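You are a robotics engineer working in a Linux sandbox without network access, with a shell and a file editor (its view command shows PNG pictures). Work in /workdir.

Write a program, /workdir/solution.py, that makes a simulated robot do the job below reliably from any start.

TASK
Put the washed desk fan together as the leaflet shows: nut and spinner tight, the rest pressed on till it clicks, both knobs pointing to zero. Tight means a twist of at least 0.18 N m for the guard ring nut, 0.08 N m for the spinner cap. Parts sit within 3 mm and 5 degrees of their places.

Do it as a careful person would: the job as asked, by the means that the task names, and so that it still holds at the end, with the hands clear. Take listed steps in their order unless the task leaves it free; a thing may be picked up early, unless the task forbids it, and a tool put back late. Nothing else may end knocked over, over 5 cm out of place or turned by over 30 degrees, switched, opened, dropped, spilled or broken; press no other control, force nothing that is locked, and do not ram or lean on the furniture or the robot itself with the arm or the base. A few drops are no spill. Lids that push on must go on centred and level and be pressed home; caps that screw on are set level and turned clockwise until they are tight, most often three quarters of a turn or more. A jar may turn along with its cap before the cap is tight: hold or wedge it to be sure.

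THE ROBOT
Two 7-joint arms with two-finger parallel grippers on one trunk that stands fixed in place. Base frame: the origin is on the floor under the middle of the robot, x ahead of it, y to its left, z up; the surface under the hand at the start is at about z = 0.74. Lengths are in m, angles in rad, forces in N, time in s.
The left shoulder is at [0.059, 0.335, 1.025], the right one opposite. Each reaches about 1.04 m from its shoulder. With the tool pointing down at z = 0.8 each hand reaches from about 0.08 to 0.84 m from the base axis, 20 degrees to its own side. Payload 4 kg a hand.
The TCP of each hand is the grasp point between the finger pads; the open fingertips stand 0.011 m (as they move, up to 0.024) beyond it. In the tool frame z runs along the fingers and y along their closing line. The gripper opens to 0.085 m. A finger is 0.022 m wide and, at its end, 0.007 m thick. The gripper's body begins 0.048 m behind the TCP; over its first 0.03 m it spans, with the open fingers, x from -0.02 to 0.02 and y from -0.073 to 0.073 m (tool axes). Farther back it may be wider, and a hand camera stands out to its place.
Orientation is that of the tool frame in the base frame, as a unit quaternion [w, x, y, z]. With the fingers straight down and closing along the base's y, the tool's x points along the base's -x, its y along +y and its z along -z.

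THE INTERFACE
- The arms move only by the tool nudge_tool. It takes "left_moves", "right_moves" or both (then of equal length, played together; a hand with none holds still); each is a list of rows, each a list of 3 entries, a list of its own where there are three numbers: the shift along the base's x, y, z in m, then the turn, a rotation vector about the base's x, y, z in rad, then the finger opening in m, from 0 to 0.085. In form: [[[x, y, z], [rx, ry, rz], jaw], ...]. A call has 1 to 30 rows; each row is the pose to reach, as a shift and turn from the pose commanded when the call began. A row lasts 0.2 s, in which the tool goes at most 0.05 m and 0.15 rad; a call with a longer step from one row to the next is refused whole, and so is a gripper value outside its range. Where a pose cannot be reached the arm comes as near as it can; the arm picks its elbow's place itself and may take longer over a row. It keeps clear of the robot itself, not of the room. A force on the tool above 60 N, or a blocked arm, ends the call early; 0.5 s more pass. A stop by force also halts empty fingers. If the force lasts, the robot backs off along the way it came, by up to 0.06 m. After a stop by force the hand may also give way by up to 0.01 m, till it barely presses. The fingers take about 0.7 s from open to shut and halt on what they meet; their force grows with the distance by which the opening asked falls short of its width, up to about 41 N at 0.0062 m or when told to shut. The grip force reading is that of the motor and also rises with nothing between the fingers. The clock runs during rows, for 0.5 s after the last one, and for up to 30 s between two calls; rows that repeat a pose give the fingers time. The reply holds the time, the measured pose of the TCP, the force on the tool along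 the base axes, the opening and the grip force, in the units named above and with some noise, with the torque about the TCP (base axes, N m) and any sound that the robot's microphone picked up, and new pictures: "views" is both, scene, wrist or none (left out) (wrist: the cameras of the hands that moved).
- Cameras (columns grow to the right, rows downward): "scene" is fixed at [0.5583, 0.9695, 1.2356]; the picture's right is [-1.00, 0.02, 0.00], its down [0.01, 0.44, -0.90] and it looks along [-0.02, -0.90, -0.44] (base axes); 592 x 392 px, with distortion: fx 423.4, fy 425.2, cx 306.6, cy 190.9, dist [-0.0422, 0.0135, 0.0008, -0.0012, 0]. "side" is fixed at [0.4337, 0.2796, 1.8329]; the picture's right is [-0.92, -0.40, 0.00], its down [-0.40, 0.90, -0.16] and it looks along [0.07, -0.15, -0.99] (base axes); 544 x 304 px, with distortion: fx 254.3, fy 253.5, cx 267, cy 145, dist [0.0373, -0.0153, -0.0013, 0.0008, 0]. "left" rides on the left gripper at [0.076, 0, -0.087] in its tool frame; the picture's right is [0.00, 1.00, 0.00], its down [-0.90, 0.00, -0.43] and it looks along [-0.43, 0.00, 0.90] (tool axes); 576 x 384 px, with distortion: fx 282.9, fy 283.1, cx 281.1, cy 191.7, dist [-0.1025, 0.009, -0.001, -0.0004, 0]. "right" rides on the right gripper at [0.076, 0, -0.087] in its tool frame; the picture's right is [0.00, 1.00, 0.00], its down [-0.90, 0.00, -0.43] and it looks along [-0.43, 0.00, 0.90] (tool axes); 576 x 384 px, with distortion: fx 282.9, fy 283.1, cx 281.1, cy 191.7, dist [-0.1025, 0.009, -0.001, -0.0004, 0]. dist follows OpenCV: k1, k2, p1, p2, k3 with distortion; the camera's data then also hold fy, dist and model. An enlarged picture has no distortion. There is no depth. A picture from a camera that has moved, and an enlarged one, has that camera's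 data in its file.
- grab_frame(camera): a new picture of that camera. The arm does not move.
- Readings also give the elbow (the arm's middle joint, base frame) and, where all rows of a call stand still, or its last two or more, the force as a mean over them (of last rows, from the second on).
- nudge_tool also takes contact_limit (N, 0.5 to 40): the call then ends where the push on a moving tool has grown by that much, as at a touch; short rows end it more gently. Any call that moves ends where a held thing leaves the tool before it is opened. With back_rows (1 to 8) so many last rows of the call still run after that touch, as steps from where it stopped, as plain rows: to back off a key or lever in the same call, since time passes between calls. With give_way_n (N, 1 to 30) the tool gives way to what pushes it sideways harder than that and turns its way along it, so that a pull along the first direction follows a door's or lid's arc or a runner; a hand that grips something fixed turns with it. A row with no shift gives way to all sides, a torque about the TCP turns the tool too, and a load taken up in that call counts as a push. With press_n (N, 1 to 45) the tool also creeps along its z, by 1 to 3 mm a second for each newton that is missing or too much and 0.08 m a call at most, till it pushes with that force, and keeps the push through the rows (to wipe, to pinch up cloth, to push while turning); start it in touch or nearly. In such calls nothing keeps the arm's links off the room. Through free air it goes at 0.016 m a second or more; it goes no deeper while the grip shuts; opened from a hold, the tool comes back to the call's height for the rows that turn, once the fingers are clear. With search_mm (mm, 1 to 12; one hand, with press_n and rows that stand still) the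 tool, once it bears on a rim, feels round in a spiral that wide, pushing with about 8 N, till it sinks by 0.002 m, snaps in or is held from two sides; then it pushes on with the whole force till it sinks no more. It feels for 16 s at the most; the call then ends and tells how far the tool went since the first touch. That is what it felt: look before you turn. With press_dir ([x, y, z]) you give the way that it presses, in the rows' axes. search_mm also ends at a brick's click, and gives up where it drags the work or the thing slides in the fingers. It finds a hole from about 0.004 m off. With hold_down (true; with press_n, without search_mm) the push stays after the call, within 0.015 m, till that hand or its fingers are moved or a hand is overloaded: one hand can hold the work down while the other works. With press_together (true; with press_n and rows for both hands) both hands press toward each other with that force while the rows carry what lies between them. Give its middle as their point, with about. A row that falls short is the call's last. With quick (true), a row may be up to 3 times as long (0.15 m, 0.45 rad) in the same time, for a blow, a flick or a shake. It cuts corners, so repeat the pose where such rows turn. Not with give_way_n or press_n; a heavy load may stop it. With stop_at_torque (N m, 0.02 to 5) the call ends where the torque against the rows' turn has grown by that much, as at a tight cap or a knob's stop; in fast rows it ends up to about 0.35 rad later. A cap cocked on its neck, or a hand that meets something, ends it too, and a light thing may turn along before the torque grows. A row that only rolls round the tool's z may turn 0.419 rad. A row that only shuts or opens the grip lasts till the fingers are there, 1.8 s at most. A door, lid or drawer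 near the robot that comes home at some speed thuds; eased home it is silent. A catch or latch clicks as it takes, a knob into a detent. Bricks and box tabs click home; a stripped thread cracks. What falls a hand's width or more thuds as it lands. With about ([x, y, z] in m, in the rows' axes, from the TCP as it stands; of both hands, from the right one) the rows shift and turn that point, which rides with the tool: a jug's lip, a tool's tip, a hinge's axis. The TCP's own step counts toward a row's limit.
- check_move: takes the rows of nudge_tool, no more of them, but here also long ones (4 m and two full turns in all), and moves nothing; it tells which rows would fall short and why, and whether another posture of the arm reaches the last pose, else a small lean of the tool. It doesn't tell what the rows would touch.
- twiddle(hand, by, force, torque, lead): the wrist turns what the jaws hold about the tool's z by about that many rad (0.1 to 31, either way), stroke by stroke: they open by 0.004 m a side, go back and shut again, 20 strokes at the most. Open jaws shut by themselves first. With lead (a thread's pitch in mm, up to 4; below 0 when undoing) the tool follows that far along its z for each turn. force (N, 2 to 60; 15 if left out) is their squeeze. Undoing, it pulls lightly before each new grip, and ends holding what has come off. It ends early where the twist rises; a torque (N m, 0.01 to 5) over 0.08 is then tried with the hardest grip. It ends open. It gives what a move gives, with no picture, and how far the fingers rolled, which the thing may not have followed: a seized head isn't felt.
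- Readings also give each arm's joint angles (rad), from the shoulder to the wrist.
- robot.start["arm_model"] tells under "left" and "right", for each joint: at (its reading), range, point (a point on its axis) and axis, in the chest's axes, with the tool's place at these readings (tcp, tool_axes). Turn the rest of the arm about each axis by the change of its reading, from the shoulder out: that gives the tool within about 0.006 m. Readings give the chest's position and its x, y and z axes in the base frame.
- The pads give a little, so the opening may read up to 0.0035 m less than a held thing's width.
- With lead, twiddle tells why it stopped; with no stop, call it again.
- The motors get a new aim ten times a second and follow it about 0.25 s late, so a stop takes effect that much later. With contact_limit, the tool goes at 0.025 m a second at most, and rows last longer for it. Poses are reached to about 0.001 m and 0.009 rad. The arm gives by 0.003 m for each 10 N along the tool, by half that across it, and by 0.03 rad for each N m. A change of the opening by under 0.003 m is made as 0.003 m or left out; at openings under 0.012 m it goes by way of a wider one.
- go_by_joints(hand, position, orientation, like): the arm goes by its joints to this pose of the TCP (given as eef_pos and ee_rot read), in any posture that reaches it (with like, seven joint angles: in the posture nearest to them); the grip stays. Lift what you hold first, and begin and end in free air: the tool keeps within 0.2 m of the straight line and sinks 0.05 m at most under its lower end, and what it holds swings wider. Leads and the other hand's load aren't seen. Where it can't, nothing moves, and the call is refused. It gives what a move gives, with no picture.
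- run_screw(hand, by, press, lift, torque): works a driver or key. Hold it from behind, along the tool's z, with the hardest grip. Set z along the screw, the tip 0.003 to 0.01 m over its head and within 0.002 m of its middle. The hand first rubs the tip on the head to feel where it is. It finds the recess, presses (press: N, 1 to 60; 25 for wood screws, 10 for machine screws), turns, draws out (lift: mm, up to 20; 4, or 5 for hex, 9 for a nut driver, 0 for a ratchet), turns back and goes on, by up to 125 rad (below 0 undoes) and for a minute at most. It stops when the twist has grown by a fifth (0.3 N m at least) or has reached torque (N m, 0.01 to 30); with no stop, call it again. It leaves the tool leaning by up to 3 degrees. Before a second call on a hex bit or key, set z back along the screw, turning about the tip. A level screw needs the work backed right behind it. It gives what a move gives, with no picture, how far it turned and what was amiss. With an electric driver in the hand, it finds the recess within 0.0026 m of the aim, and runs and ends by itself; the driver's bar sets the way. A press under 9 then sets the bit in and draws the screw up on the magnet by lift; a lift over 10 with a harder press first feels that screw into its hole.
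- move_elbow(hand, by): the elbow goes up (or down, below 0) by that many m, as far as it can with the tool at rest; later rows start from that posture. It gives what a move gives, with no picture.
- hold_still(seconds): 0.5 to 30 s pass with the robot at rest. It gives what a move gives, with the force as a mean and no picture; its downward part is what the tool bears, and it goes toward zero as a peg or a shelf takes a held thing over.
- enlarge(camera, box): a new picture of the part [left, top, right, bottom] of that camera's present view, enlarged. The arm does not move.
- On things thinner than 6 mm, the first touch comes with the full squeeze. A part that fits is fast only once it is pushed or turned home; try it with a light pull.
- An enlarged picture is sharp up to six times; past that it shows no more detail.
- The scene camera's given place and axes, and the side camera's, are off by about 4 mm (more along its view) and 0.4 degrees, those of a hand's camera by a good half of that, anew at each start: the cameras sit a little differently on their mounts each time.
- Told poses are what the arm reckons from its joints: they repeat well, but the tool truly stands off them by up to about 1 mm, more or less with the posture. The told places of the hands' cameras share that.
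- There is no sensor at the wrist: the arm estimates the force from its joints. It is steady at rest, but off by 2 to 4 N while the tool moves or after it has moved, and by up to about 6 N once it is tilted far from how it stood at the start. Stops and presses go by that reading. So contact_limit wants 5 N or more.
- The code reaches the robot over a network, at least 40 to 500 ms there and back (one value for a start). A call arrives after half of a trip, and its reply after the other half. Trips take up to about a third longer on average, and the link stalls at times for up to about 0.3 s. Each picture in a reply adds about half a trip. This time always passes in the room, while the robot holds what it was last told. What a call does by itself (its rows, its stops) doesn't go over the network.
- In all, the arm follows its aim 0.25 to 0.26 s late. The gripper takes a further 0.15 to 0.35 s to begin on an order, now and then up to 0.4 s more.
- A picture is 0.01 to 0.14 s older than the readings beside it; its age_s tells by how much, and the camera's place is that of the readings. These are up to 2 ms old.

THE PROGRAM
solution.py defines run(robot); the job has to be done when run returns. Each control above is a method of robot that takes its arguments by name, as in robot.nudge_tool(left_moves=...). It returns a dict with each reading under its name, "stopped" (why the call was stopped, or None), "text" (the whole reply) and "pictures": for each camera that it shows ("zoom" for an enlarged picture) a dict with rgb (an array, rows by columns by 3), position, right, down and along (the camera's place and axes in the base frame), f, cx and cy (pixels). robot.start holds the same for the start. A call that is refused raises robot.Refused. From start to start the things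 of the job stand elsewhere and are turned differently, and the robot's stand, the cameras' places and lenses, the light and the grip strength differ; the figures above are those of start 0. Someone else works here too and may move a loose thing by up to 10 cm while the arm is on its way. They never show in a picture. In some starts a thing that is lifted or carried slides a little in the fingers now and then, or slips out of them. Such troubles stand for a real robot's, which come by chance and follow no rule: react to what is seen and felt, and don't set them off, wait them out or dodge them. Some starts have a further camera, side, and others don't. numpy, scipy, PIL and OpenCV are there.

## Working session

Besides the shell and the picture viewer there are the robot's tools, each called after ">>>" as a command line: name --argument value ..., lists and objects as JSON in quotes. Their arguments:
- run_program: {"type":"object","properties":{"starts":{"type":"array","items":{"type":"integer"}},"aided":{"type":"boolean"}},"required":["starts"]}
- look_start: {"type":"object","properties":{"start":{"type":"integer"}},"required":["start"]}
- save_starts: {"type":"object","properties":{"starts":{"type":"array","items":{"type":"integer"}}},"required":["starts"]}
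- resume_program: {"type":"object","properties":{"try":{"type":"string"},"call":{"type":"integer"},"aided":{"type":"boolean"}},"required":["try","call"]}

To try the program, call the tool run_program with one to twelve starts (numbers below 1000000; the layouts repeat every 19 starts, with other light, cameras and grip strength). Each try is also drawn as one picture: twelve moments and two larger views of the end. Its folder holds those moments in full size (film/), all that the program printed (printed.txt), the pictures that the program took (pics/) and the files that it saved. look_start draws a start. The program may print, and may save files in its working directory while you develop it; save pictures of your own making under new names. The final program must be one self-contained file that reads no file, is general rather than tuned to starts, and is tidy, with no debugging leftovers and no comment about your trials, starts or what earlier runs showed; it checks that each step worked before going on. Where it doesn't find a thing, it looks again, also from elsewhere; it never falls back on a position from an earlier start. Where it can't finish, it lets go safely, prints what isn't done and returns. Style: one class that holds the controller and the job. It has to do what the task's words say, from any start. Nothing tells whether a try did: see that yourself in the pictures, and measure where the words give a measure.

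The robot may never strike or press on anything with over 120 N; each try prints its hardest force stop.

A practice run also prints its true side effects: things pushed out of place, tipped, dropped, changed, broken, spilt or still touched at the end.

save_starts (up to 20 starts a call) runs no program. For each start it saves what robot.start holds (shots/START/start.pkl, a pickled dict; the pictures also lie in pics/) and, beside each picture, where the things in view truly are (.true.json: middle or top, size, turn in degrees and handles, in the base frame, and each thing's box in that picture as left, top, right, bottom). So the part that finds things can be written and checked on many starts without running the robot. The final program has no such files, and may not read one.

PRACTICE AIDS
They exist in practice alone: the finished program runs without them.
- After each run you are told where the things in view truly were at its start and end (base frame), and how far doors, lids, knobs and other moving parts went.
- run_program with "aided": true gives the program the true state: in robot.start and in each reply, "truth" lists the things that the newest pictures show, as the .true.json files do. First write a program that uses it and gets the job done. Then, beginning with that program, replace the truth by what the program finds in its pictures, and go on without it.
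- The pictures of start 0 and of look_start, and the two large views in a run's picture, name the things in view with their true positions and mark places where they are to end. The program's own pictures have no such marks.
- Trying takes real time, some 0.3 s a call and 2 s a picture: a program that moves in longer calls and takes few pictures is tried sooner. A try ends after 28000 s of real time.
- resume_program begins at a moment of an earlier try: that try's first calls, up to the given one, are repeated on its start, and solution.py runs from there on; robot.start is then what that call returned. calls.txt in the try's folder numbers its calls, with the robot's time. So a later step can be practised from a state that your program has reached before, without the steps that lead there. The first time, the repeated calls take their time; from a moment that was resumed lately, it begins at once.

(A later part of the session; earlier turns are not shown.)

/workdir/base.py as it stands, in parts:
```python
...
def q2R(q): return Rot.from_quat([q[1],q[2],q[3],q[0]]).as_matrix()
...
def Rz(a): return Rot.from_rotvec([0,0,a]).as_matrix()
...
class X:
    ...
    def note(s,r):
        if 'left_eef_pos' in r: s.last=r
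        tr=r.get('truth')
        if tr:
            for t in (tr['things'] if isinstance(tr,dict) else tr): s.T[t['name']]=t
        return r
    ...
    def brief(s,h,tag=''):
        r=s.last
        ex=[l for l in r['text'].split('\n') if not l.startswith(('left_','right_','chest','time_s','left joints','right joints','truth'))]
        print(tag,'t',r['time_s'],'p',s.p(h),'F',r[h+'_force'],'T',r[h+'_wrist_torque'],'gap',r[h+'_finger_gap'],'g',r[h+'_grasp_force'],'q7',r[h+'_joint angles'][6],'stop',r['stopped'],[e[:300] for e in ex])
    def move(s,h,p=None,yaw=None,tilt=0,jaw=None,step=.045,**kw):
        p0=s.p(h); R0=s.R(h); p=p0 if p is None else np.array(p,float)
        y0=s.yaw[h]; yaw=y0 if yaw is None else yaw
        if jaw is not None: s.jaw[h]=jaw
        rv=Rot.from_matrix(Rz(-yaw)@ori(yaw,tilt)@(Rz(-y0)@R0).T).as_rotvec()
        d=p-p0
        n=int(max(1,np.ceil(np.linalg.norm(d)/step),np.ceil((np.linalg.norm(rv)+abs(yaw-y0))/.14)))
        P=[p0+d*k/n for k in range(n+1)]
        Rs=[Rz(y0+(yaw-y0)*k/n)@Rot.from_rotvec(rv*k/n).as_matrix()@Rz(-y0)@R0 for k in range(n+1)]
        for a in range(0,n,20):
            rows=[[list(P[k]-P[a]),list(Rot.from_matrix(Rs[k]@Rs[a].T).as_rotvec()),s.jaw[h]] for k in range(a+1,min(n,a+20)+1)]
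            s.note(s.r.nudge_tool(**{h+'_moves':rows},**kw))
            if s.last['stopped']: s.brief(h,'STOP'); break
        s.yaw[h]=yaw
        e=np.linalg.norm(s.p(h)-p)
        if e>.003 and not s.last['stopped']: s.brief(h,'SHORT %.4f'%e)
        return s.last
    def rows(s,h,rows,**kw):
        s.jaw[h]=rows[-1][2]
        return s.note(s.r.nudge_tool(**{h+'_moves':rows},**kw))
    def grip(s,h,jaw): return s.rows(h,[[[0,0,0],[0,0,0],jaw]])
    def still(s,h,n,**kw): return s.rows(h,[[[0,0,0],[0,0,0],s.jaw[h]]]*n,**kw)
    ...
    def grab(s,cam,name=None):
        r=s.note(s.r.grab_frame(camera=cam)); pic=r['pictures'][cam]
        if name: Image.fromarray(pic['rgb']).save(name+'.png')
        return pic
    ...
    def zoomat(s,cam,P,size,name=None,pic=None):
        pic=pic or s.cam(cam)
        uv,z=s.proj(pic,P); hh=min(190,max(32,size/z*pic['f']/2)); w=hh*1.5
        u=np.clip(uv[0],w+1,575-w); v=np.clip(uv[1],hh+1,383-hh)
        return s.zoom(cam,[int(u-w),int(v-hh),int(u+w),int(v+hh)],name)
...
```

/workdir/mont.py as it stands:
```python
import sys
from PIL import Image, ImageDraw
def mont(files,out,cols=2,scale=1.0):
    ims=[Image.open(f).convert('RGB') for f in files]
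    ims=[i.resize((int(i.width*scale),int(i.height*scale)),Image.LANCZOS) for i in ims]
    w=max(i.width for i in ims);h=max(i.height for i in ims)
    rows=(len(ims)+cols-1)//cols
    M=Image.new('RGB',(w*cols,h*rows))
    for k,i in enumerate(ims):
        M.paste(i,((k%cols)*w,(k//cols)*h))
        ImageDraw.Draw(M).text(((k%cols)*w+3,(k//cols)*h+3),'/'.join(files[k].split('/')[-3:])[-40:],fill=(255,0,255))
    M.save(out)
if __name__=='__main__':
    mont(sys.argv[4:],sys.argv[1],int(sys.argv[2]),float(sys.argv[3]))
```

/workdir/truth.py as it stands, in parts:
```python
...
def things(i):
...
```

View /tmp/m.png

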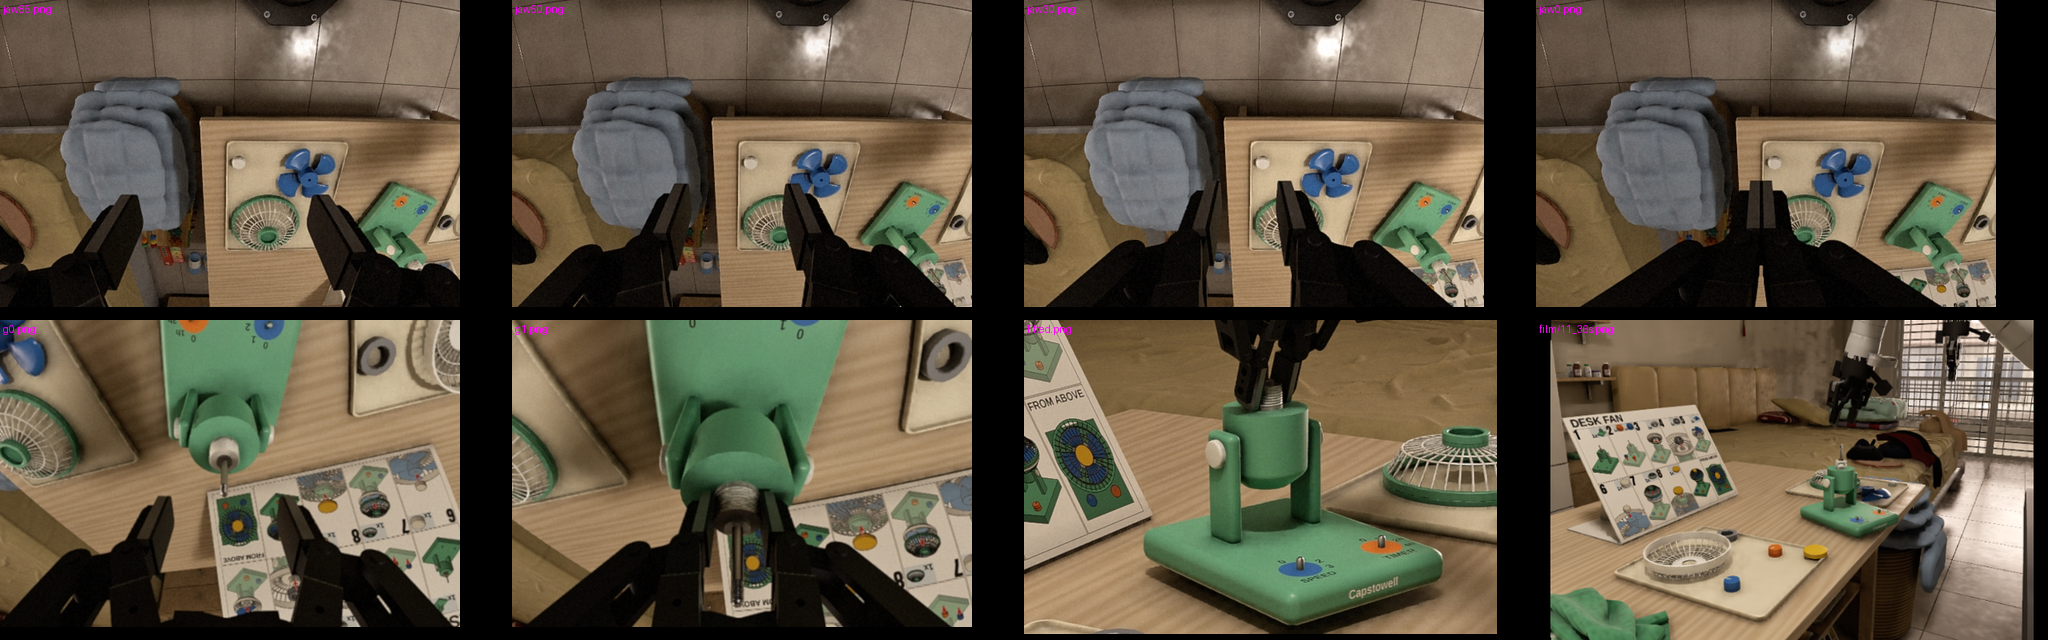

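```bash
cd /workdir; python3 - <<'E'
import pickle,cv2
from base import *
tiles=[]
for i in range(19):
    s=pickle.load(open(f'shots/{i}/start.pkl','rb'))
    for h in('left','right'):
        R=q2R(s[h+'_ee_rot']); p=np.array(s[h+'_eef_pos']); c=s['pictures'][h]
        g=cv2.cvtColor(c['rgb'],cv2.COLOR_RGB2GRAY)
        print(i,h,(R.T@(c['position']-p)*1000).round(1),(R.T@c['along']).round(4),(R.T@c['right']).round(4),c['f'],c['cx'],c['cy'],c['age_s'])
        if h=='left' and i<12: tiles.append(np.hstack([cv2.resize(c['rgb'][220:280,140:200],None,fx=4,fy=4,interpolation=cv2.INTER_NEAREST),cv2.resize(c['rgb'][220:280,365:425],None,fx=4,fy=4,interpolation=cv2.INTER_NEAREST)]))
Image.fromarray(np.vstack([np.hstack(tiles[k:k+3]) for k in range(0,12,3)])).save('/tmp/m.png')
E
```

```text
0 left [ 75.5   0.1 -87.5] [-0.4309  0.0004  0.9024] [ 0.      1.     -0.0004] 282.9 281.1 191.7 0.129
0 right [ 75.1   1.5 -86.5] [-0.4316  0.0014  0.902 ] [ 0.0007  1.     -0.0013] 282.9 281.1 191.7 0.114
1 left [ 75.3   0.  -87.4] [-0.4297  0.0007  0.903 ] [ 0.0006  1.     -0.0005] 282.9 281.1 191.7 0.115
1 right [ 75.    2.  -86.8] [-0.4302  0.0002  0.9027] [-0.0003  1.     -0.0004] 282.9 281.1 191.7 0.104
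2 left [ 75.6   0.2 -87.4] [-0.4308 -0.0006  0.9025] [-0.0009  1.      0.0002] 282.9 281.1 191.7 0.054
2 right [ 75.2   1.4 -86.6] [-0.4298 -0.0002  0.9029] [-0.0013  1.     -0.0004] 282.9 281.1 191.7 0.03
3 left [ 75.5   0.2 -87.5] [-0.4301 -0.0008  0.9028] [0.     1.     0.0009] 282.9 281.1 191.7 0.033
3 right [ 75.2   1.6 -87. ] [-0.4308 -0.0004  0.9025] [-0.0007  1.      0.0002] 282.9 281.1 191.7 0.041
4 left [ 75.5   0.2 -87.6] [-0.4313  0.0015  0.9022] [ 0.0007  1.     -0.0013] 282.9 281.1 191.7 0.031
4 right [ 75.    1.4 -86.9] [-0.4319  0.0018  0.902 ] [ 0.0021  1.     -0.0009] 282.9 281.1 191.7 0.042
5 left [ 75.6  -0.1 -87.6] [-0.4295  0.0007  0.903 ] [ 0.0002  1.     -0.0006] 282.9 281.1 191.7 0.075
5 right [ 74.9   1.4 -86.5] [-0.4314  0.0003  0.9022] [ 0.0007  1.     -0.0001] 282.9 281.1 191.7 0.103
6 left [ 75.3   0.1 -87.7] [-0.4304 -0.0001  0.9027] [-0.0016  1.     -0.0007] 282.9 281.1 191.7 0.019
6 right [ 75.    1.5 -86.6] [-0.4313  0.0002  0.9023] [-0.0015  1.     -0.0009] 282.9 281.1 191.7 0.019
7 left [ 75.6   0.1 -87.6] [-0.4296  0.0004  0.903 ] [ 0.0002  1.     -0.0003] 282.9 281.1 191.7 0.106
7 right [ 75.2   1.4 -86.8] [-0.4292  0.0023  0.9033] [ 0.0016  1.     -0.0017] 282.9 281.1 191.7 0.101
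8 left [ 75.5   0.2 -87.7] [-0.4302  0.0006  0.9027] [-0.0004  1.     -0.0008] 282.9 281.1 191.7 0.065
8 right [ 75.3   1.7 -86.8] [-0.4315  0.0003  0.9021] [0.0007 1.     0.    ] 282.9 281.1 191.7 0.096
9 left [ 75.3   0.2 -87.4] [-0.4308 -0.0012  0.9024] [0.001  1.     0.0017] 282.9 281.1 191.7 0.035
9 right [ 74.8   1.6 -86.6] [-0.4299 -0.0013  0.9029] [0.0006 1.     0.0017] 282.9 281.1 191.7 0.046
10 left [ 75.4   0.  -87.7] [-0.4304  0.0015  0.9026] [ 0.0014  1.     -0.0009] 282.9 281.1 191.7 0.068
10 right [ 75.    1.5 -86.7] [-0.4314  0.0014  0.9021] [ 0.0009  1.     -0.001 ] 282.9 281.1 191.7 0.088
11 left [ 75.4   0.1 -87.5] [-0.4296 -0.0019  0.903 ] [-0.0008  1.      0.0017] 282.9 281.1 191.7 0.095
11 right [ 75.    1.6 -86.7] [-0.429  -0.0025  0.9034] [-0.001   1.      0.0023] 282.9 281.1 191.7 0.064
12 left [ 76.    0.3 -87.5] [-0.4302 -0.0018  0.9027] [-0.0005  1.      0.0019] 282.9 281.1 191.7 0.049
12 right [ 75.1   1.7 -87.1] [-0.4302 -0.0023  0.9028] [-0.0012  1.      0.0019] 282.9 281.1 191.7 0.023
13 left [ 75.5   0.2 -87.4] [-0.4303 -0.0007  0.9027] [-0.0011  1.      0.0002] 282.9 281.1 191.7 0.032
13 right [ 74.9   1.1 -86.7] [-0.4309 -0.0012  0.9024] [-0.0016  1.      0.0006] 282.9 281.1 191.7 0.029
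14 left [ 75.8   0.2 -87.6] [-0.4301  0.0002  0.9028] [0.0015 1.     0.0005] 282.9 281.1 191.7 0.029
14 right [ 75.    1.2 -86.9] [-0.4293 -0.0004  0.9032] [0.0016 1.     0.0011] 282.9 281.1 191.7 0.026
15 left [ 75.4   0.4 -87.4] [-0.4321 -0.0003  0.9018] [0.     1.     0.0003] 282.9 281.1 191.7 0.039
15 right [ 75.2   1.7 -86.8] [-0.4316  0.0002  0.9021] [-0.0003  1.     -0.0004] 282.9 281.1 191.7 0.039
16 left [ 75.4   0.3 -87.6] [-0.43    0.0007  0.9029] [-0.0009  1.     -0.0012] 282.9 281.1 191.7 0.087
16 right [ 75.    1.4 -86.8] [-0.4306  0.0018  0.9026] [ 0.0004  1.     -0.0017] 282.9 281.1 191.7 0.079
17 left [ 75.3   0.  -87.5] [-0.4311 -0.0013  0.9023] [-0.0002  1.      0.0014] 282.9 281.1 191.7 0.029
17 right [ 75.2   1.6 -86.8] [-0.432  -0.0004  0.9018] [-0.0002  1.      0.0004] 282.9 281.1 191.7 0.025
18 left [ 75.4   0.3 -87.3] [-0.4305 -0.0006  0.9026] [-0.0026  1.     -0.0006] 282.9 281.1 191.7 0.04
18 right [ 75.2   1.3 -87.1] [-0.4312  0.      0.9021] [-0.0024  1.     -0.0011] 282.9 281.1 191.7 0.03
```

View /tmp/m.png

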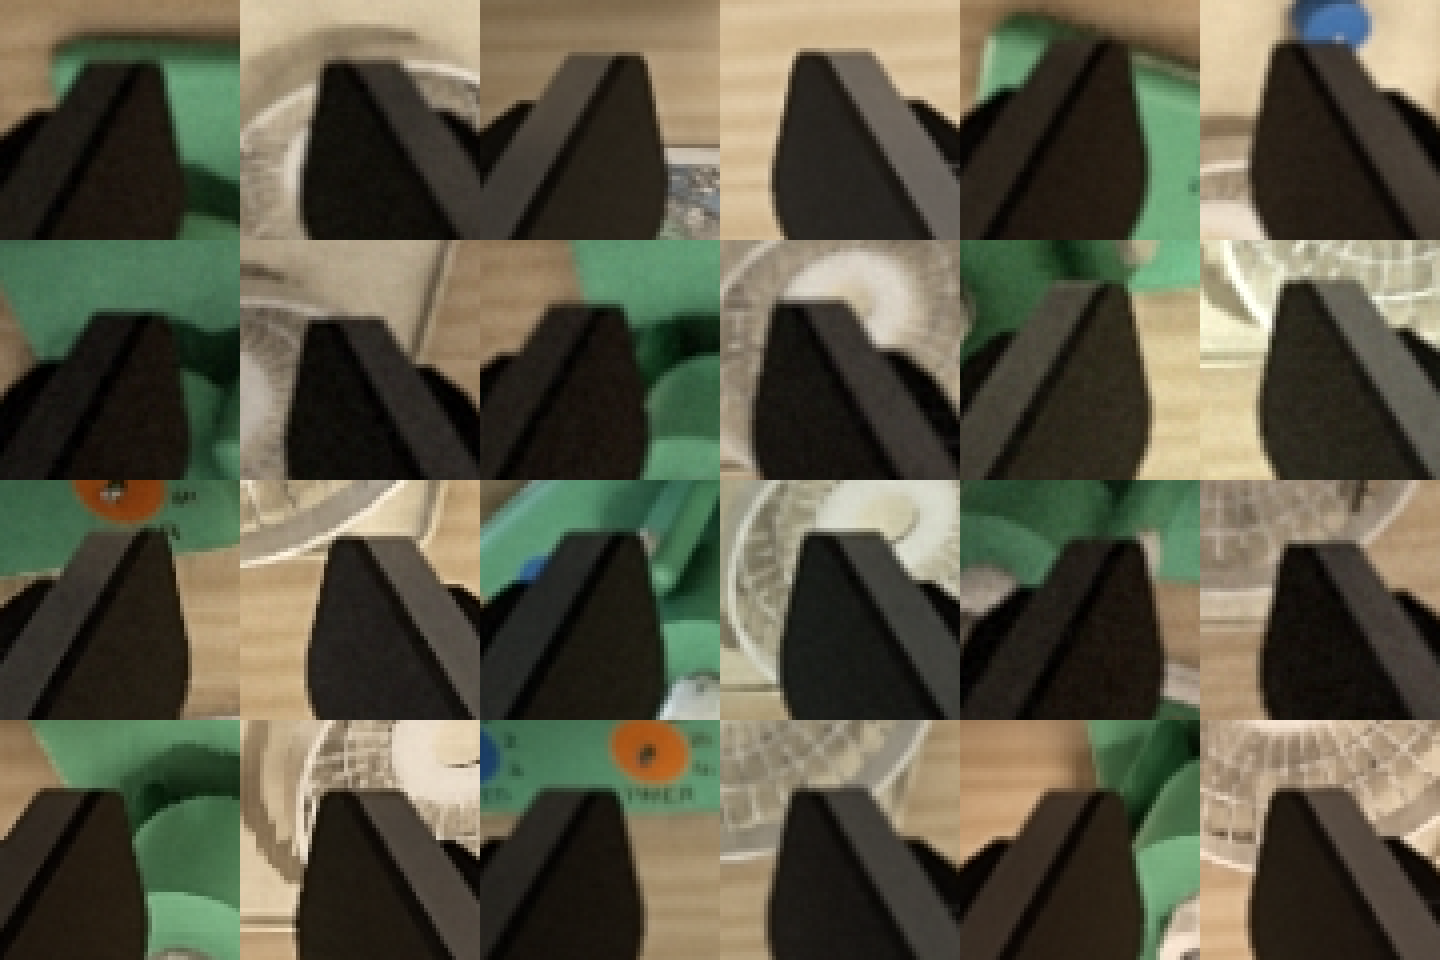

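```bash
cd /workdir; cat > vis0.py <<'E'
import numpy as np, cv2
def proj(pic,P):
    d=np.asarray(P,float)-pic['position']; z=d@pic['along']; u=d@pic['right']/z; v=d@pic['down']/z
    if 'dist' in pic:
        k1,k2,p1,p2,k3=pic['dist']; r2=u*u+v*v; k=1+k1*r2+k2*r2*r2
        u,v=u*k+2*p1*u*v+p2*(r2+2*u*u),v*k+p1*(r2+2*v*v)+2*p2*u*v
    return np.stack([pic['cx']+pic['f']*u,pic['cy']+pic.get('fy',pic['f'])*v],-1)
def ortho(pic,c,z,half,res,yaw=0):
    g=np.arange(-half,half+res/2,res); A,B=np.meshgrid(g,g,indexing='ij')
    X=c[0]+A*np.cos(yaw)-B*np.sin(yaw); Y=c[1]+A*np.sin(yaw)+B*np.cos(yaw)
    uv=proj(pic,np.stack([X,Y,np.full_like(X,z)],-1)).astype(np.float32)
    return cv2.remap(pic['rgb'],uv[...,0],uv[...,1],cv2.INTER_LINEAR),g
def loadpic(f):
    import json
    from PIL import Image
    p={k:(np.array(v) if isinstance(v,list) else v) for k,v in json.load(open(f[:-4]+'.json')).items()}
    p['rgb']=np.array(Image.open(f).convert('RGB')); return p
E
python3 - <<'E'
import pickle,cv2
from vis0 import *; from truth import *
from scipy import ndimage as ni
out={'b':[],'o':[]}
for i in range(19):
    s=pickle.load(open(f'shots/{i}/start.pkl','rb')); b=things(i)['desk fan base']
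    for h in('left','right'):
        im,g=ortho(s['pictures'][h],b['centre'],.77,.11,.0005,np.radians(b['yaw']))
        hsv=cv2.cvtColor(im,cv2.COLOR_RGB2HSV).astype(int)
        for k,m in (('b',(abs(hsv[...,0]-108)<12)&(hsv[...,1]>90)&(hsv[...,2]>40)),('o',(hsv[...,0]<16)&(hsv[...,1]>170)&(hsv[...,2]>70))):
            m=ni.binary_fill_holes(ni.binary_closing(m,iterations=3)); l,n=ni.label(m)
            for j in range(1,n+1):
                a=(l==j).sum()*.25
                if 620<a<950:
                    c=np.array(ni.center_of_mass(l==j))*.0005-.11
                    if abs(c[1]+.07)<.02: out[k].append([*c*1000,2*np.sqrt(a/np.pi)])
for k in out: a=np.array(out[k]); print(k,len(a),np.median(a,0),a.std(0))
E
```

```text
b 29 [-38.88890734 -64.01688963  30.56533193] [3.04265042 2.27116992 0.60380806]
o 24 [ 39.82433107 -63.45698096  30.07941967] [3.19862625 1.71176372 0.89884854]
```

```bash
cd /workdir; cat >> base.py <<'E'
def tipout(gap):
    a=np.arcsin(np.sin(np.radians(-5.4))+gap/2/.05715); return .011+.05715*(np.cos(a)-np.cos(np.radians(40.6)))
SH={'left':np.array([.06,.33]),'right':np.array([.06,-.33])}
def wrapyaw(h,xy,yaw):
    d=np.array(xy[:2])-SH[h]; hd=np.arctan2(d[1],d[0])
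    mid=hd+np.pi-.2 if h=='left' else hd-np.pi+.2
    return yaw+2*np.pi*np.round((mid-yaw)/2/np.pi)
class Y(X):
    def truth(s,n):
        t=s.T[n]; return np.array(t['centre']),np.radians(t['yaw']),t
    def refresh(s,*names):
        s.grab('side'); s.grab('scene')
        for n in names: print('   TRUE',n,{k:v for k,v in s.T[n].items() if k not in('name','size','box')})
    def local(s,v):
        c,a,_=s.truth('desk fan base'); return c[:2]+Rz(a)[:2,:2]@v
    def fine(s,h,p,yaw):
        s.move(h,p,yaw)
        if np.linalg.norm(s.p(h)-p)>.0003: s.move(h,p,yaw)
    def pick(s,h,xy,ztip,yaw,w,op):
        z=ztip+tipout(w)
        s.move(h,[*s.p(h)[:2],1.0],s.yaw[h]); s.move(h,[*xy,.98],yaw,jaw=op); s.fine(h,[*xy,z+.03],yaw)
        s.move(h,[*xy,z],yaw,contact_limit=8); s.grip(h,0); s.brief(h,'gripped')
        s.move(h,[*xy,z+.03],yaw,step=.02); s.move(h,[*xy,1.0],yaw); s.brief(h,'lifted')
        return z
    def probe(s,h,n,dz,fmax):
        for k in range(n):
            r=s.rows(h,[[[0,0,-dz],[0,0,0],s.jaw[h]]]*4); s.brief(h,' probe')
            if r[h+'_force'][2]>fmax: break
    def release(s,h,op):
        s.grip(h,op); s.brief(h,'released'); s.move(h,[*s.p(h)[:2],1.0],s.yaw[h])
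E
cat > exp1.py <<'E'
def run(robot):
    x=Y(robot); sc=robot.start['pictures']['scene']
    x.move('right',[.4,-.3,1.1],-.3)
    h='left'
    for n,lx in(('speed knob',-.04),('timer knob',.04)):
        c,a,_=x.truth(n); _,b,_=x.truth('desk fan base')
        z=x.pick(h,c[:2],x.T[n]['foot_top_z'][0]+.004,wrapyaw(h,c,a+np.pi/2),.028,.044)
        P=x.local([lx,-.065]); yaw=wrapyaw(h,P,b+np.pi/2); z0=.774+tipout(.028)
        x.move(h,[*P,1.0],yaw); x.fine(h,[*P,z0+.06],yaw); x.grab(h,n+'_hover'); x.fine(h,[*P,z0+.012],yaw); print('seat z',z0)
        x.zoomat(h,[*P,.785],.06,n+'_near')
        x.probe(h,14,.0015,30)
        x.release(h,.04); x.refresh(n,'desk fan base')
    n='rear fan guard'; c,a,_=x.truth(n); M=x.local([0,.03])
    yaw=wrapyaw(h,c,np.pi/2)   # closing line along x
    d=np.array([-.0785,0])
    z=x.pick(h,c[:2]+d,.769,yaw,.003,.02)
    x.grab(h,'rear_held'); x.refresh(n)
    x.move(h,[*(M+d),1.0],yaw); z0=z+.87-.744; print('seat z',z0)
    x.fine(h,[*(M+d),z0+.024],yaw); x.grab(h,'rear_near'); x.zoomat('scene',[*M,.89],.15,'rear_side',pic=sc)
    x.probe(h,16,.002,6); x.refresh(n)
    x.release(h,.02); x.refresh(n,'desk fan base'); x.zoomat('scene',[*M,.89],.15,'rear_side2',pic=sc)
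E
cat base.py exp1.py > solution.py
```

```text
(no output)
```

>>> run_program --starts '[8]' --aided true

```text
start 8: the program ran to its end; ended at 134 s after 104 calls; force stops 0; side effects: none; picture: runs/006_start8/film.png
truly, at the start (base frame, m): desk fan base middle [0.541, 0.031, 0.835], turned -94.0 degrees; rear fan guard middle [0.558, 0.387, 0.762], turned 91.0 degrees; fan rotor middle [0.455, -0.18, 0.758], turned -163.0 degrees; speed knob middle [0.41, 0.406, 0.752], turned 47.0 degrees; timer knob middle [0.509, 0.278, 0.752], turned -85.0 degrees; guard ring nut middle [0.593, 0.243, 0.751], turned 11.0 degrees; spinner cap middle [0.418, -0.296, 0.752], turned -93.0 degrees; front fan guard middle [0.591, -0.267, 0.771], turned -93.0 degrees; hub cover middle [0.414, 0.231, 0.753], turned 87.0 degrees; fan drying tray middle [0.532, -0.232, 0.745], turned -93.0 degrees; fan drying tray middle [0.522, 0.33, 0.745], turned -90.0 degrees
truly, at the end (base frame, m): desk fan base middle [0.541, 0.031, 0.835], turned -94.0 degrees; rear fan guard middle [0.571, 0.029, 0.888], turned 92.0 degrees; fan rotor middle [0.455, -0.18, 0.758], turned -163.0 degrees; speed knob middle [0.48, 0.076, 0.78], turned -94.0 degrees; timer knob middle [0.474, -0.004, 0.78], turned -94.0 degrees; guard ring nut middle [0.593, 0.243, 0.751], turned 11.0 degrees; spinner cap middle [0.418, -0.296, 0.752], turned -93.0 degrees; front fan guard middle [0.591, -0.267, 0.771], turned -93.0 degrees; hub cover middle [0.414, 0.231, 0.753], turned 87.0 degrees; fan drying tray middle [0.532, -0.232, 0.745], turned -93.0 degrees; fan drying tray middle [0.522, 0.33, 0.745], turned -90.0 degrees; desk fan leaflet middle [0.867, 0.187, 0.873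], turned -111.0 degrees
18 0.0291 0.9407] F [0.6, 0.2, 0.4] T [0.06, 0.01, 0.16] gap 0.0036 g 33.6 q7 0.899 stop None []
 probe t 113.0 p [0.4919 0.0291 0.9392] F [0.3, 0.4, 0.5] T [0.02, -0.02, 0.22] gap 0.0036 g 33.7 q7 0.899 stop None []
 probe t 114.4 p [0.4922 0.0285 0.9372] F [0.1, 0.6, 0.9] T [-0.04, -0.1, 0.08] gap 0.0036 g 34.0 q7 0.899 stop None []
 probe t 115.8 p [0.4926 0.0286 0.935 ] F [-0.1, -0.2, -0.1] T [0.05, -0.17, 0.05] gap 0.0036 g 33.3 q7 0.899 stop None []
 probe t 117.2 p [0.4924 0.0282 0.9327] F [-0.4, 0.1, -0.1] T [0.0, -0.03, 0.03] gap 0.0036 g 33.7 q7 0.897 stop None []
 probe t 118.6 p [0.4925 0.0283 0.9307] F [0.1, 0.6, -0.3] T [-0.13, 0.17, -0.03] gap 0.0036 g 33.5 q7 0.897 stop None []
 probe t 120.0 p [0.4924 0.0283 0.9287] F [0.5, 0.4, 0.0] T [-0.04, 0.11, -0.02] gap 0.0036 g 34.3 q7 0.897 stop None []
 probe t 121.4 p [0.4926 0.0287 0.9269] F [0.6, -0.6, 0.2] T [0.09, 0.14, 0.03] gap 0.0036 g 33.8 q7 0.897 stop None []
 probe t 122.8 p [0.4925 0.0286 0.9251] F [-0.2, -0.8, -0.1] T [0.04, -0.18, -0.04] gap 0.0036 g 33.2 q7 0.897 stop None []
 probe t 124.2 p [0.4925 0.0286 0.9227] F [-0.4, 0.4, 0.0] T [-0.14, -0.3, -0.07] gap 0.0036 g 33.7 q7 0.897 stop None []
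 probe t 125.7 p [0.4925 0.0283 0.9214] F [-0.5, 0.3, 1.2] T [-0.14, -0.26, 0.04] gap 0.0036 g 34.1 q7 0.895 stop None []
 probe t 127.1 p [0.4924 0.0288 0.9197] F [-0.5, 0.4, 2.2] T [-0.31, -0.28, 0.1] gap 0.0036 g 33.3 q7 0.895 stop None []
 probe t 128.7 p [0.4918 0.0285 0.919 ] F [-1.7, 1.5, 4.3] T [-0.27, -0.35, 0.12] gap 0.0036 g 33.9 q7 0.892 stop None []
 probe t 130.1 p [0.4917 0.0284 0.9177] F [-2.1, 1.6, 6.7] T [-0.23, -0.33, 0.15] gap 0.0041 g 33.7 q7 0.888 stop None []
   TRUE rear fan guard {'centre': [0.57, 0.029, 0.889], 'yaw': 92.0, 'tilt': 3, 'foot_top_z': [0.867, 0.912]}
released t 132.0 p [0.4918 0.0285 0.918 ] F [0.0, 1.1, 1.3] T [-0.15, -0.17, 0.05] gap 0.0201 g 0.1 q7 0.888 stop None []
SHORT 0.0030 t 133.0 p [0.4918 0.029  0.997 ] F [-0.2, 0.0, 0.3] T [0.11, 0.02, -0.03] gap 0.0201 g 0.0 q7 0.908 stop None []
   TRUE rear fan guard {'centre': [0.571, 0.029, 0.888], 'yaw': 92.0, 'tilt': 0, 'foot_top_z': [0.87, 0.906]}
   TRUE desk fan base {'centre': [0.541, 0.031, 0.835], 'yaw': -94.0, 'tilt': 0, 'foot_top_z': [0.74, 0.93]}
rear_side2 {'position': array([0.3353, 0.9176, 1.2077]), 'right': array([-0.96  , -0.2801,  0.    ]), 'down': array([-0.1132,  0.3882, -0.9146]), 'along': array([ 0.2562, -0.878 , -0.4043]), 'f': 2535.8, 'cx': 238.8, 'cy': 412.9, 'age_s': 0.091}
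```

```bash
cd /workdir/runs/006_start8; grep -v "'position'" printed.txt | cut -c1-260 | head -48; python3 ../../mont.py /tmp/m.png 4 .8 speed*hover.png speed*near.png timer*hover.png timer*near.png rear_held.png rear_near.png rear_side.png rear_side2.png
```

```text
gripped t 12.7 p [0.41   0.406  0.7721] F [0.4, -0.1, 1.6] T [0.14, -0.01, 0.31] gap 0.0281 g 38.3 q7 1.089 stop None []
lifted t 15.3 p [0.4099 0.4062 0.999 ] F [-0.5, 1.3, -0.3] T [-0.04, -0.14, -0.13] gap 0.0281 g 38.3 q7 0.988 stop None []
seat z 0.7981035616162016
 probe t 25.4 p [0.4798 0.0755 0.8075] F [-0.2, 1.2, 1.3] T [-0.02, -0.13, 0.06] gap 0.0281 g 37.6 q7 2.388 stop None []
 probe t 26.8 p [0.4797 0.0755 0.8065] F [-0.4, 1.5, 1.0] T [-0.05, -0.15, 0.19] gap 0.0281 g 37.7 q7 2.386 stop None []
 probe t 28.2 p [0.4799 0.0755 0.8057] F [1.5, 1.0, 1.5] T [0.06, -0.12, 0.08] gap 0.0281 g 37.6 q7 2.386 stop None []
 probe t 29.6 p [0.4801 0.0755 0.8053] F [2.2, 1.9, 4.2] T [0.09, -0.15, 0.08] gap 0.0281 g 38.1 q7 2.382 stop None []
 probe t 30.9 p [0.4807 0.0755 0.8047] F [2.8, 1.9, 4.6] T [0.16, -0.13, 0.12] gap 0.0281 g 37.1 q7 2.381 stop None []
 probe t 32.4 p [0.4805 0.0757 0.8005] F [3.4, 1.4, 1.9] T [0.11, 0.01, 0.11] gap 0.0281 g 37.8 q7 2.381 stop None []
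 probe t 33.8 p [0.4805 0.0758 0.7997] F [2.9, 1.8, 2.4] T [0.08, -0.05, 0.18] gap 0.0281 g 37.9 q7 2.379 stop None []
 probe t 35.2 p [0.4805 0.0758 0.7997] F [2.4, 2.2, 4.8] T [0.1, -0.03, 0.18] gap 0.0281 g 37.4 q7 2.379 stop None []
 probe t 36.6 p [0.4806 0.0756 0.7997] F [1.4, 2.7, 8.6] T [0.11, -0.01, 0.19] gap 0.0281 g 37.9 q7 2.379 stop None []
 probe t 38.0 p [0.4806 0.0756 0.7996] F [0.8, 3.3, 10.6] T [0.1, 0.0, 0.19] gap 0.0281 g 37.6 q7 2.379 stop None []
 probe t 39.4 p [0.4806 0.0755 0.7996] F [0.4, 3.6, 12.5] T [0.13, 0.02, 0.18] gap 0.0281 g 37.8 q7 2.377 stop None []
 probe t 40.8 p [0.4808 0.0755 0.7996] F [-0.4, 4.2, 16.3] T [0.15, 0.04, 0.2] gap 0.0281 g 37.3 q7 2.377 stop None []
 probe t 42.2 p [0.4807 0.0755 0.7996] F [-0.5, 3.4, 17.7] T [0.13, 0.04, 0.19] gap 0.0281 g 37.4 q7 2.377 stop None []
 probe t 43.6 p [0.4807 0.0755 0.7995] F [-1.5, 4.1, 21.5] T [0.14, 0.06, 0.19] gap 0.0281 g 37.5 q7 2.377 stop None []
released t 45.6 p [0.4803 0.0756 0.7996] F [-0.1, 0.9, -0.4] T [0.15, 0.04, 0.16] gap 0.0396 g 0.0 q7 2.375 stop None []
SHORT 0.0106 t 47.4 p [0.4792 0.0752 0.9895] F [0.1, 0.8, 0.0] T [-0.11, -0.2, 0.11] gap 0.0396 g 0.0 q7 2.468 stop None []
   TRUE speed knob {'centre': [0.48, 0.076, 0.78], 'yaw': -94.0, 'tilt': 0, 'foot_top_z': [0.771, 0.788]}
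   TRUE desk fan base {'centre': [0.541, 0.031, 0.835], 'yaw': -94.0, 'tilt': 0, 'foot_top_z': [0.74, 0.93]}
gripped t 55.8 p [0.5087 0.2785 0.7716] F [-0.5, 0.3, 1.4] T [0.02, -0.29, 0.15] gap 0.0281 g 37.7 q7 2.658 stop None []
lifted t 58.4 p [0.5086 0.2779 1.    ] F [0.3, 0.1, 0.3] T [0.06, -0.17, -0.04] gap 0.0281 g 37.8 q7 2.782 stop None []
seat z 0.7981035616162016
 probe t 67.9 p [ 0.4739 -0.0042  0.8076] F [0.7, 0.4, -0.2] T [-0.11, -0.03, 0.12] gap 0.0281 g 37.8 q7 2.258 stop None []
 probe t 69.3 p [ 0.4738 -0.0042  0.8068] F [0.8, 1.0, 1.1] T [-0.15, 0.0, 0.11] gap 0.0281 g 37.8 q7 2.257 stop None []
 probe t 70.7 p [ 0.4737 -0.0041  0.8057] F [0.1, 1.2, 0.8] T [-0.18, -0.08, 0.18] gap 0.0281 g 38.1 q7 2.257 stop None []
 probe t 72.1 p [ 0.4736 -0.0043  0.8036] F [0.6, 0.8, 0.3] T [-0.17, -0.03, 0.22] gap 0.0281 g 38.1 q7 2.255 stop None []
 probe t 73.5 p [ 0.4738 -0.0041  0.8027] F [0.4, 0.8, 0.3] T [-0.15, -0.04, 0.3] gap 0.0281 g 37.7 q7 2.255 stop None []
 probe t 74.9 p [ 0.4737 -0.0041  0.8006] F [0.1, 0.9, 0.7] T [-0.13, -0.03, 0.29] gap 0.0281 g 37.5 q7 2.253 stop None []
 probe t 76.3 p [ 0.4739 -0.0039  0.7998] F [0.7, 2.2, 0.5] T [-0.27, 0.03, 0.25] gap 0.0281 g 38.8 q7 2.253 stop None []
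 probe t 77.7 p [ 0.4739 -0.004   0.7989] F [0.5, 2.3, 3.7] T [-0.29, 0.05, 0.24] gap 0.0281 g 37.7 q7 2.253 stop None []
 probe t 79.1 p [ 0.4739 -0.004   0.7988] F [-0.6, 3.2, 6.9] T [-0.25, 0.07, 0.24] gap 0.0281 g 38.4 q7 2.253 stop None []
 probe t 80.5 p [ 0.4739 -0.004   0.7988] F [-1.0, 3.7, 8.8] T [-0.25, 0.09, 0.24] gap 0.0281 g 37.4 q7 2.253 stop None []
 probe t 81.9 p [ 0.4739 -0.0041  0.7987] F [-2.0, 4.5, 12.3] T [-0.22, 0.1, 0.22] gap 0.0281 g 37.8 q7 2.251 stop None []
 probe t 83.3 p [ 0.4738 -0.0041  0.7987] F [-2.4, 5.0, 14.1] T [-0.23, 0.11, 0.24] gap 0.0281 g 37.8 q7 2.251 stop None []
 probe t 84.7 p [ 0.4738 -0.0041  0.7987] F [-3.4, 5.8, 17.6] T [-0.21, 0.13, 0.23] gap 0.0281 g 37.8 q7 2.251 stop None []
 probe t 86.1 p [ 0.4738 -0.0042  0.7986] F [-3.9, 6.3, 19.5] T [-0.2, 0.13, 0.23] gap 0.0281 g 37.4 q7 2.25 stop None []
released t 87.9 p [ 0.4738 -0.004   0.7988] F [0.8, 1.0, 0.9] T [-0.11, -0.04, 0.2] gap 0.0399 g 0.1 q7 2.251 stop None []
SHORT 0.0094 t 89.7 p [ 0.4739 -0.0043  0.9906] F [0.0, 1.3, 0.9] T [-0.21, -0.23, 0.06] gap 0.0399 g 0.1 q7 2.335 stop None []
   TRUE timer knob {'centre': [0.474, -0.004, 0.78], 'yaw': -94.0, 'tilt': 0, 'foot_top_z': [0.771, 0.788]}
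   TRUE desk fan base {'centre': [0.541, 0.031, 0.835], 'yaw': -94.0, 'tilt': 0, 'foot_top_z': [0.74, 0.93]}
gripped t 100.5 p [0.4792 0.3875 0.7939] F [-0.9, 1.2, 0.7] T [-0.23, -0.42, 0.11] gap 0.0036 g 33.4 q7 1.702 stop None []
lifted t 103.7 p [0.4802 0.387  0.9984] F [-0.8, 0.3, 1.1] T [0.04, -0.16, 0.19] gap 0.0036 g 33.6 q7 1.7 stop None []
   TRUE rear fan guard {'centre': [0.558, 0.388, 0.965], 'yaw': 92.0, 'tilt': 1, 'foot_top_z': [0.946, 0.985]}
seat z 0.9196258994579123
 probe t 111.6 p [0.4918 0.0291 0.9407] F [0.6, 0.2, 0.4] T [0.06, 0.01, 0.16] gap 0.0036 g 33.6 q7 0.899 stop None []
 probe t 113.0 p [0.4919 0.0291 0.9392] F [0.3, 0.4, 0.5] T [0.02, -0.02, 0.22] gap 0.0036 g 33.7 q7 0.899 stop None []
```

View /tmp/m.png

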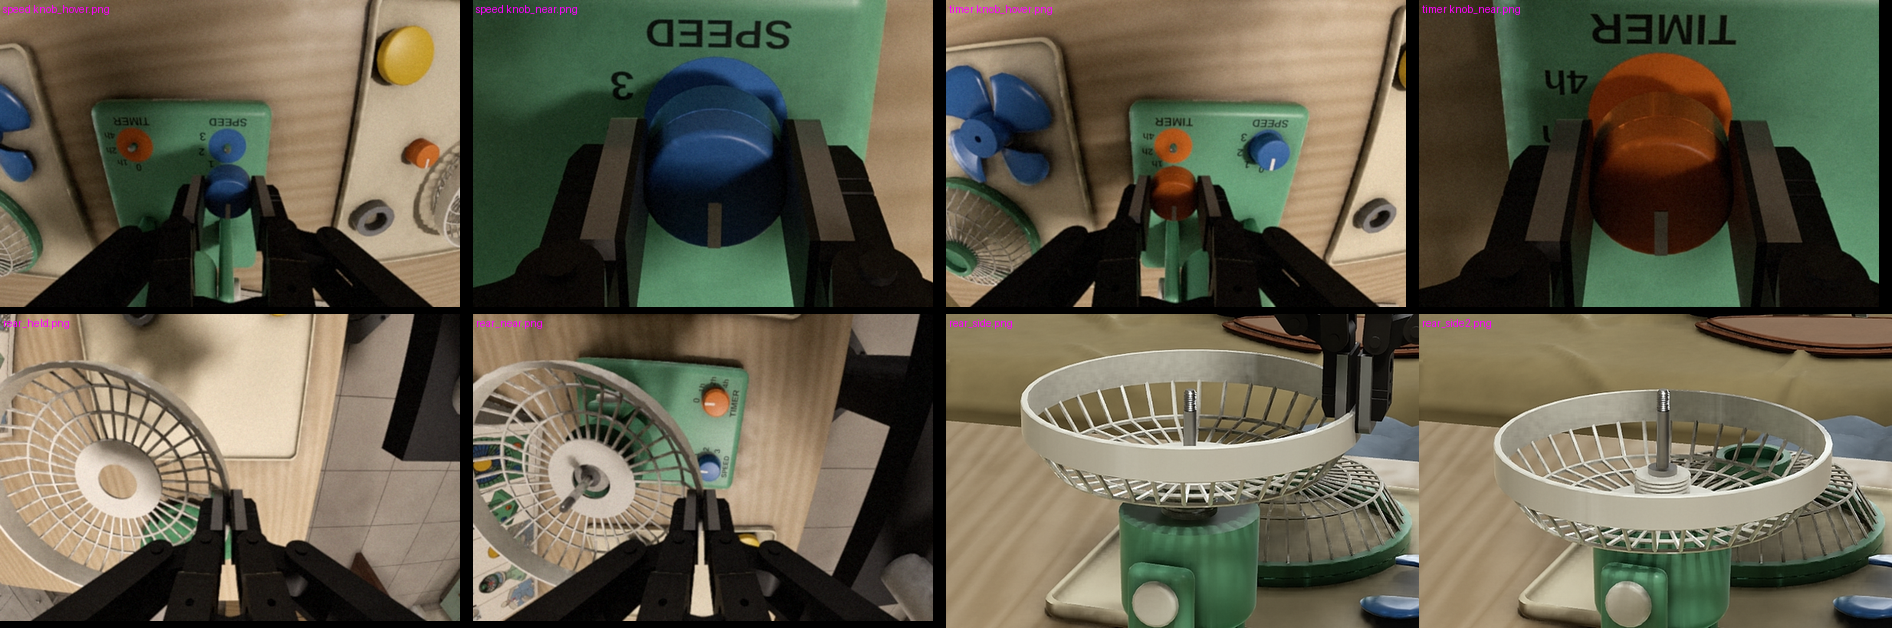

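```bash
cd /workdir; sed -i 's/if e>.003 and not s.last/if e>.012 and not s.last/' base.py; cat > exp1.py <<'E'
def run(robot):
    x=Y(robot); sc=robot.start['pictures']['scene']
    x.move('right',[.4,-.3,1.1],-.3)
    h='left'
    for n,lx in(('speed knob',-.04),('timer knob',.04)):
        c,a,_=x.truth(n); _,b,_=x.truth('desk fan base')
        z=x.pick(h,c[:2],x.T[n]['foot_top_z'][0]+.004,wrapyaw(h,c,a+np.pi/2),.028,.044)
        P=x.local([lx,-.065]); yaw=wrapyaw(h,P,b+np.pi/2); z0=.774+tipout(.028)
        x.move(h,[*P,1.0],yaw); x.fine(h,[*P,z0+.012],yaw); print('seat z',z0)
        if lx<0:
            x.move(h,[*P,z0-.004],yaw,contact_limit=12); x.brief(h)
            x.probe(h,14,.002,48)
        else:
            for f in (10,20,30,40,45):
                x.still(h,8,press_n=f); x.brief(h,'press %d'%f)
        print(x.last['text']); print([k for k in x.last])
        x.release(h,.04); x.refresh(n,'desk fan base')
    n='rear fan guard'; c,a,_=x.truth(n); M=x.local([0,.03])
    yaw=wrapyaw(h,c,np.pi/2)   # closing line along x
    d=np.array([-.0785,0])
    z=x.pick(h,c[:2]+d,.769,yaw,.003,.02)
    x.move(h,[*(M+d),1.0],yaw); z0=z+.87-.744; print('seat z',z0)
    x.fine(h,[*(M+d),z0+.024],yaw); x.move(h,[*(M+d),z0+.0005],yaw,contact_limit=6); x.brief(h)
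    x.release(h,.02); x.refresh(n,'desk fan base')
    yaw=wrapyaw(h,M,np.pi/2)
    x.move(h,[*M,1.0],yaw,jaw=.036); x.fine(h,[*M,.91],yaw)
    for f in (10,25,40):
        x.still(h,8,press_n=f); x.brief(h,'press guard %d'%f)
    x.move(h,[*M,1.0],yaw); x.refresh(n,'desk fan base')
    n='guard ring nut'; c,a,_=x.truth(n)
    z=x.pick(h,c[:2],.747,wrapyaw(h,c,np.pi/2),.046,.062)
    yaw=wrapyaw(h,M,np.pi); z0=z+.888-.744; print('nut on top of boss at z',z0)
    x.move(h,[*M,1.0],yaw); x.zoomat(h,[*M,.94],.12,'nut_hover'); x.fine(h,[*M,z0+.003],yaw); x.zoomat(h,[*M,.89],.08,'nut_near')
    x.probe(h,12,.0015,8); x.refresh(n)
    print('NOW TWIDDLE')
    r=x.note(robot.twiddle(hand=h,by=6.3,force=20,torque=.25,lead=2.0)); x.brief(h,'twiddle'); print(r['text']); x.refresh(n,'desk fan base','rear fan guard')
    x.zoomat('scene',[*M,.89],.08,'nut_side',pic=sc)
E
cat base.py exp1.py > solution.py
```

```text
(no output)
```

>>> run_program --starts '[8]' --aided true

```text
start 8: the program ran to its end; ended at 173 s after 106 calls; force stops 0; side effects: none; picture: runs/007_start8/film.png
truly, at the start (base frame, m): desk fan base middle [0.541, 0.031, 0.835], turned -94.0 degrees; rear fan guard middle [0.558, 0.387, 0.762], turned 91.0 degrees; fan rotor middle [0.455, -0.18, 0.758], turned -163.0 degrees; speed knob middle [0.41, 0.406, 0.752], turned 47.0 degrees; timer knob middle [0.509, 0.278, 0.752], turned -85.0 degrees; guard ring nut middle [0.593, 0.243, 0.751], turned 11.0 degrees; spinner cap middle [0.418, -0.296, 0.752], turned -93.0 degrees; front fan guard middle [0.591, -0.267, 0.771], turned -93.0 degrees; hub cover middle [0.414, 0.231, 0.753], turned 87.0 degrees; fan drying tray middle [0.532, -0.232, 0.745], turned -93.0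 degrees; fan drying tray middle [0.522, 0.33, 0.745], turned -90.0 degrees
truly, at the end (base frame, m): desk fan base middle [0.542, 0.031, 0.835], turned -94.0 degrees; rear fan guard middle [0.571, 0.029, 0.888], turned 91.0 degrees; fan rotor middle [0.455, -0.18, 0.758], turned -163.0 degrees; speed knob middle [0.481, 0.075, 0.78], turned -94.0 degrees; timer knob middle [0.475, -0.004, 0.779], turned -93.0 degrees; guard ring nut middle [0.572, 0.029, 0.885], turned 102.0 degrees; spinner cap middle [0.418, -0.296, 0.752], turned -93.0 degrees; front fan guard middle [0.591, -0.267, 0.771], turned -93.0 degrees; hub cover middle [0.414, 0.231, 0.753], turned 87.0 degrees; fan drying tray middle [0.532, -0.232, 0.745], turned -93.0 degrees; desk fan leaflet middle [0.867, 0.187, 0.873], turned -111.0 degrees; fan drying tray middle [0.522, 0.33, 0.745], turned -90.0 degrees
-0.1, 0.9, 1.5] T [0.03, -0.23, 0.18] gap 0.0452 g 37.5 q7 -0.459 stop None []
 probe t 141.6 p [0.571  0.0286 0.9057] F [0.7, 0.7, 1.5] T [0.08, -0.17, 0.13] gap 0.0449 g 37.2 q7 -0.459 stop None []
 probe t 143.0 p [0.5711 0.0282 0.9037] F [0.4, 0.0, 0.1] T [0.11, -0.21, 0.23] gap 0.0449 g 37.2 q7 -0.459 stop None []
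 probe t 144.4 p [0.5711 0.0282 0.9037] F [1.4, -1.9, 1.9] T [0.18, -0.19, 0.24] gap 0.0449 g 37.7 q7 -0.459 stop None []
 probe t 145.8 p [0.5711 0.0282 0.9037] F [1.0, -1.9, 4.8] T [0.33, -0.12, 0.22] gap 0.0449 g 37.3 q7 -0.461 stop None []
 probe t 147.2 p [0.5711 0.0282 0.9036] F [0.6, -1.7, 6.3] T [0.37, -0.11, 0.18] gap 0.0449 g 37.5 q7 -0.461 stop None []
 probe t 148.6 p [0.5712 0.0282 0.9036] F [-0.1, -1.2, 7.8] T [0.33, -0.12, 0.2] gap 0.0449 g 37.0 q7 -0.461 stop None []
   TRUE guard ring nut {'centre': [0.571, 0.029, 0.886], 'yaw': 102.0, 'tilt': 0, 'foot_top_z': [0.879, 0.893]}
NOW TWIDDLE
twiddle t 172.1 p [0.5712 0.0281 0.9024] F [-0.3, 0.9, 0.5] T [-0.23, -0.24, -0.07] gap 0.0668 g 0.1 q7 2.325 stop None ['fingers rolled: 6.301', 'strokes: 3']
time_s: 172.1
left_eef_pos: [0.5712, 0.0281, 0.9024]
left_ee_rot: [0.001, 0.007, 1.0, 0.002]
left_force: [-0.3, 0.9, 0.5]
left_mean force: [-0.3, 0.94, 0.53]
left_wrist_torque: [-0.23, -0.24, -0.07]
left_finger_gap: 0.0668
left_grasp_force: 0.1
left_joint angles: [0.258, 0.873, -0.614, 1.119, 0.482, 1.285, 2.325]
left_elbow: [0.3711, 0.2539, 1.2983]
right_eef_pos: [0.4, -0.2995, 1.0999]
right_ee_rot: [-0.003, 0.149, 0.989, 0.0]
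right_force: [0.8, -0.2, 1.7]
right_mean force: [0.85, -0.22, 1.68]
right_wrist_torque: [0.29, 0.22, 0.19]
right_finger_gap: 0.0852
right_grasp_force: 0.1
right_joint angles: [-0.602, 0.124, -0.778, 1.592, 0.084, 1.466, 2.66]
right_elbow: [0.0949, -0.3628, 1.4428]
chest position: [0.0, 0.0001, 1.0247]
chest axes: [[1.0, 0.0, 0.0], [0.0, 1.0, 0.0], [0.0, 0.0, 1.0]]
fingers rolled: 6.301
strokes: 3
   TRUE guard ring nut {'centre': [0.572, 0.029, 0.885], 'yaw': 102.0, 'tilt': 0, 'foot_top_z': [0.878, 0.892]}
   TRUE desk fan base {'centre': [0.542, 0.031, 0.835], 'yaw': -94.0, 'tilt': 0, 'foot_top_z': [0.74, 0.93]}
   TRUE rear fan guard {'centre': [0.571, 0.029, 0.888], 'yaw': 91.0, 'tilt': 0, 'foot_top_z': [0.87, 0.906]}
nut_side {'position': array([0.3353, 0.9176, 1.2077]), 'right': array([-0.96  , -0.2801,  0.    ]), 'down': array([-0.1132,  0.3882, -0.9146]), 'along': array([ 0.2562, -0.878 , -0.4043]), 'f': 2716.7, 'cx': 237.8, 'cy': 428.7, 'age_s': 0.083}
```

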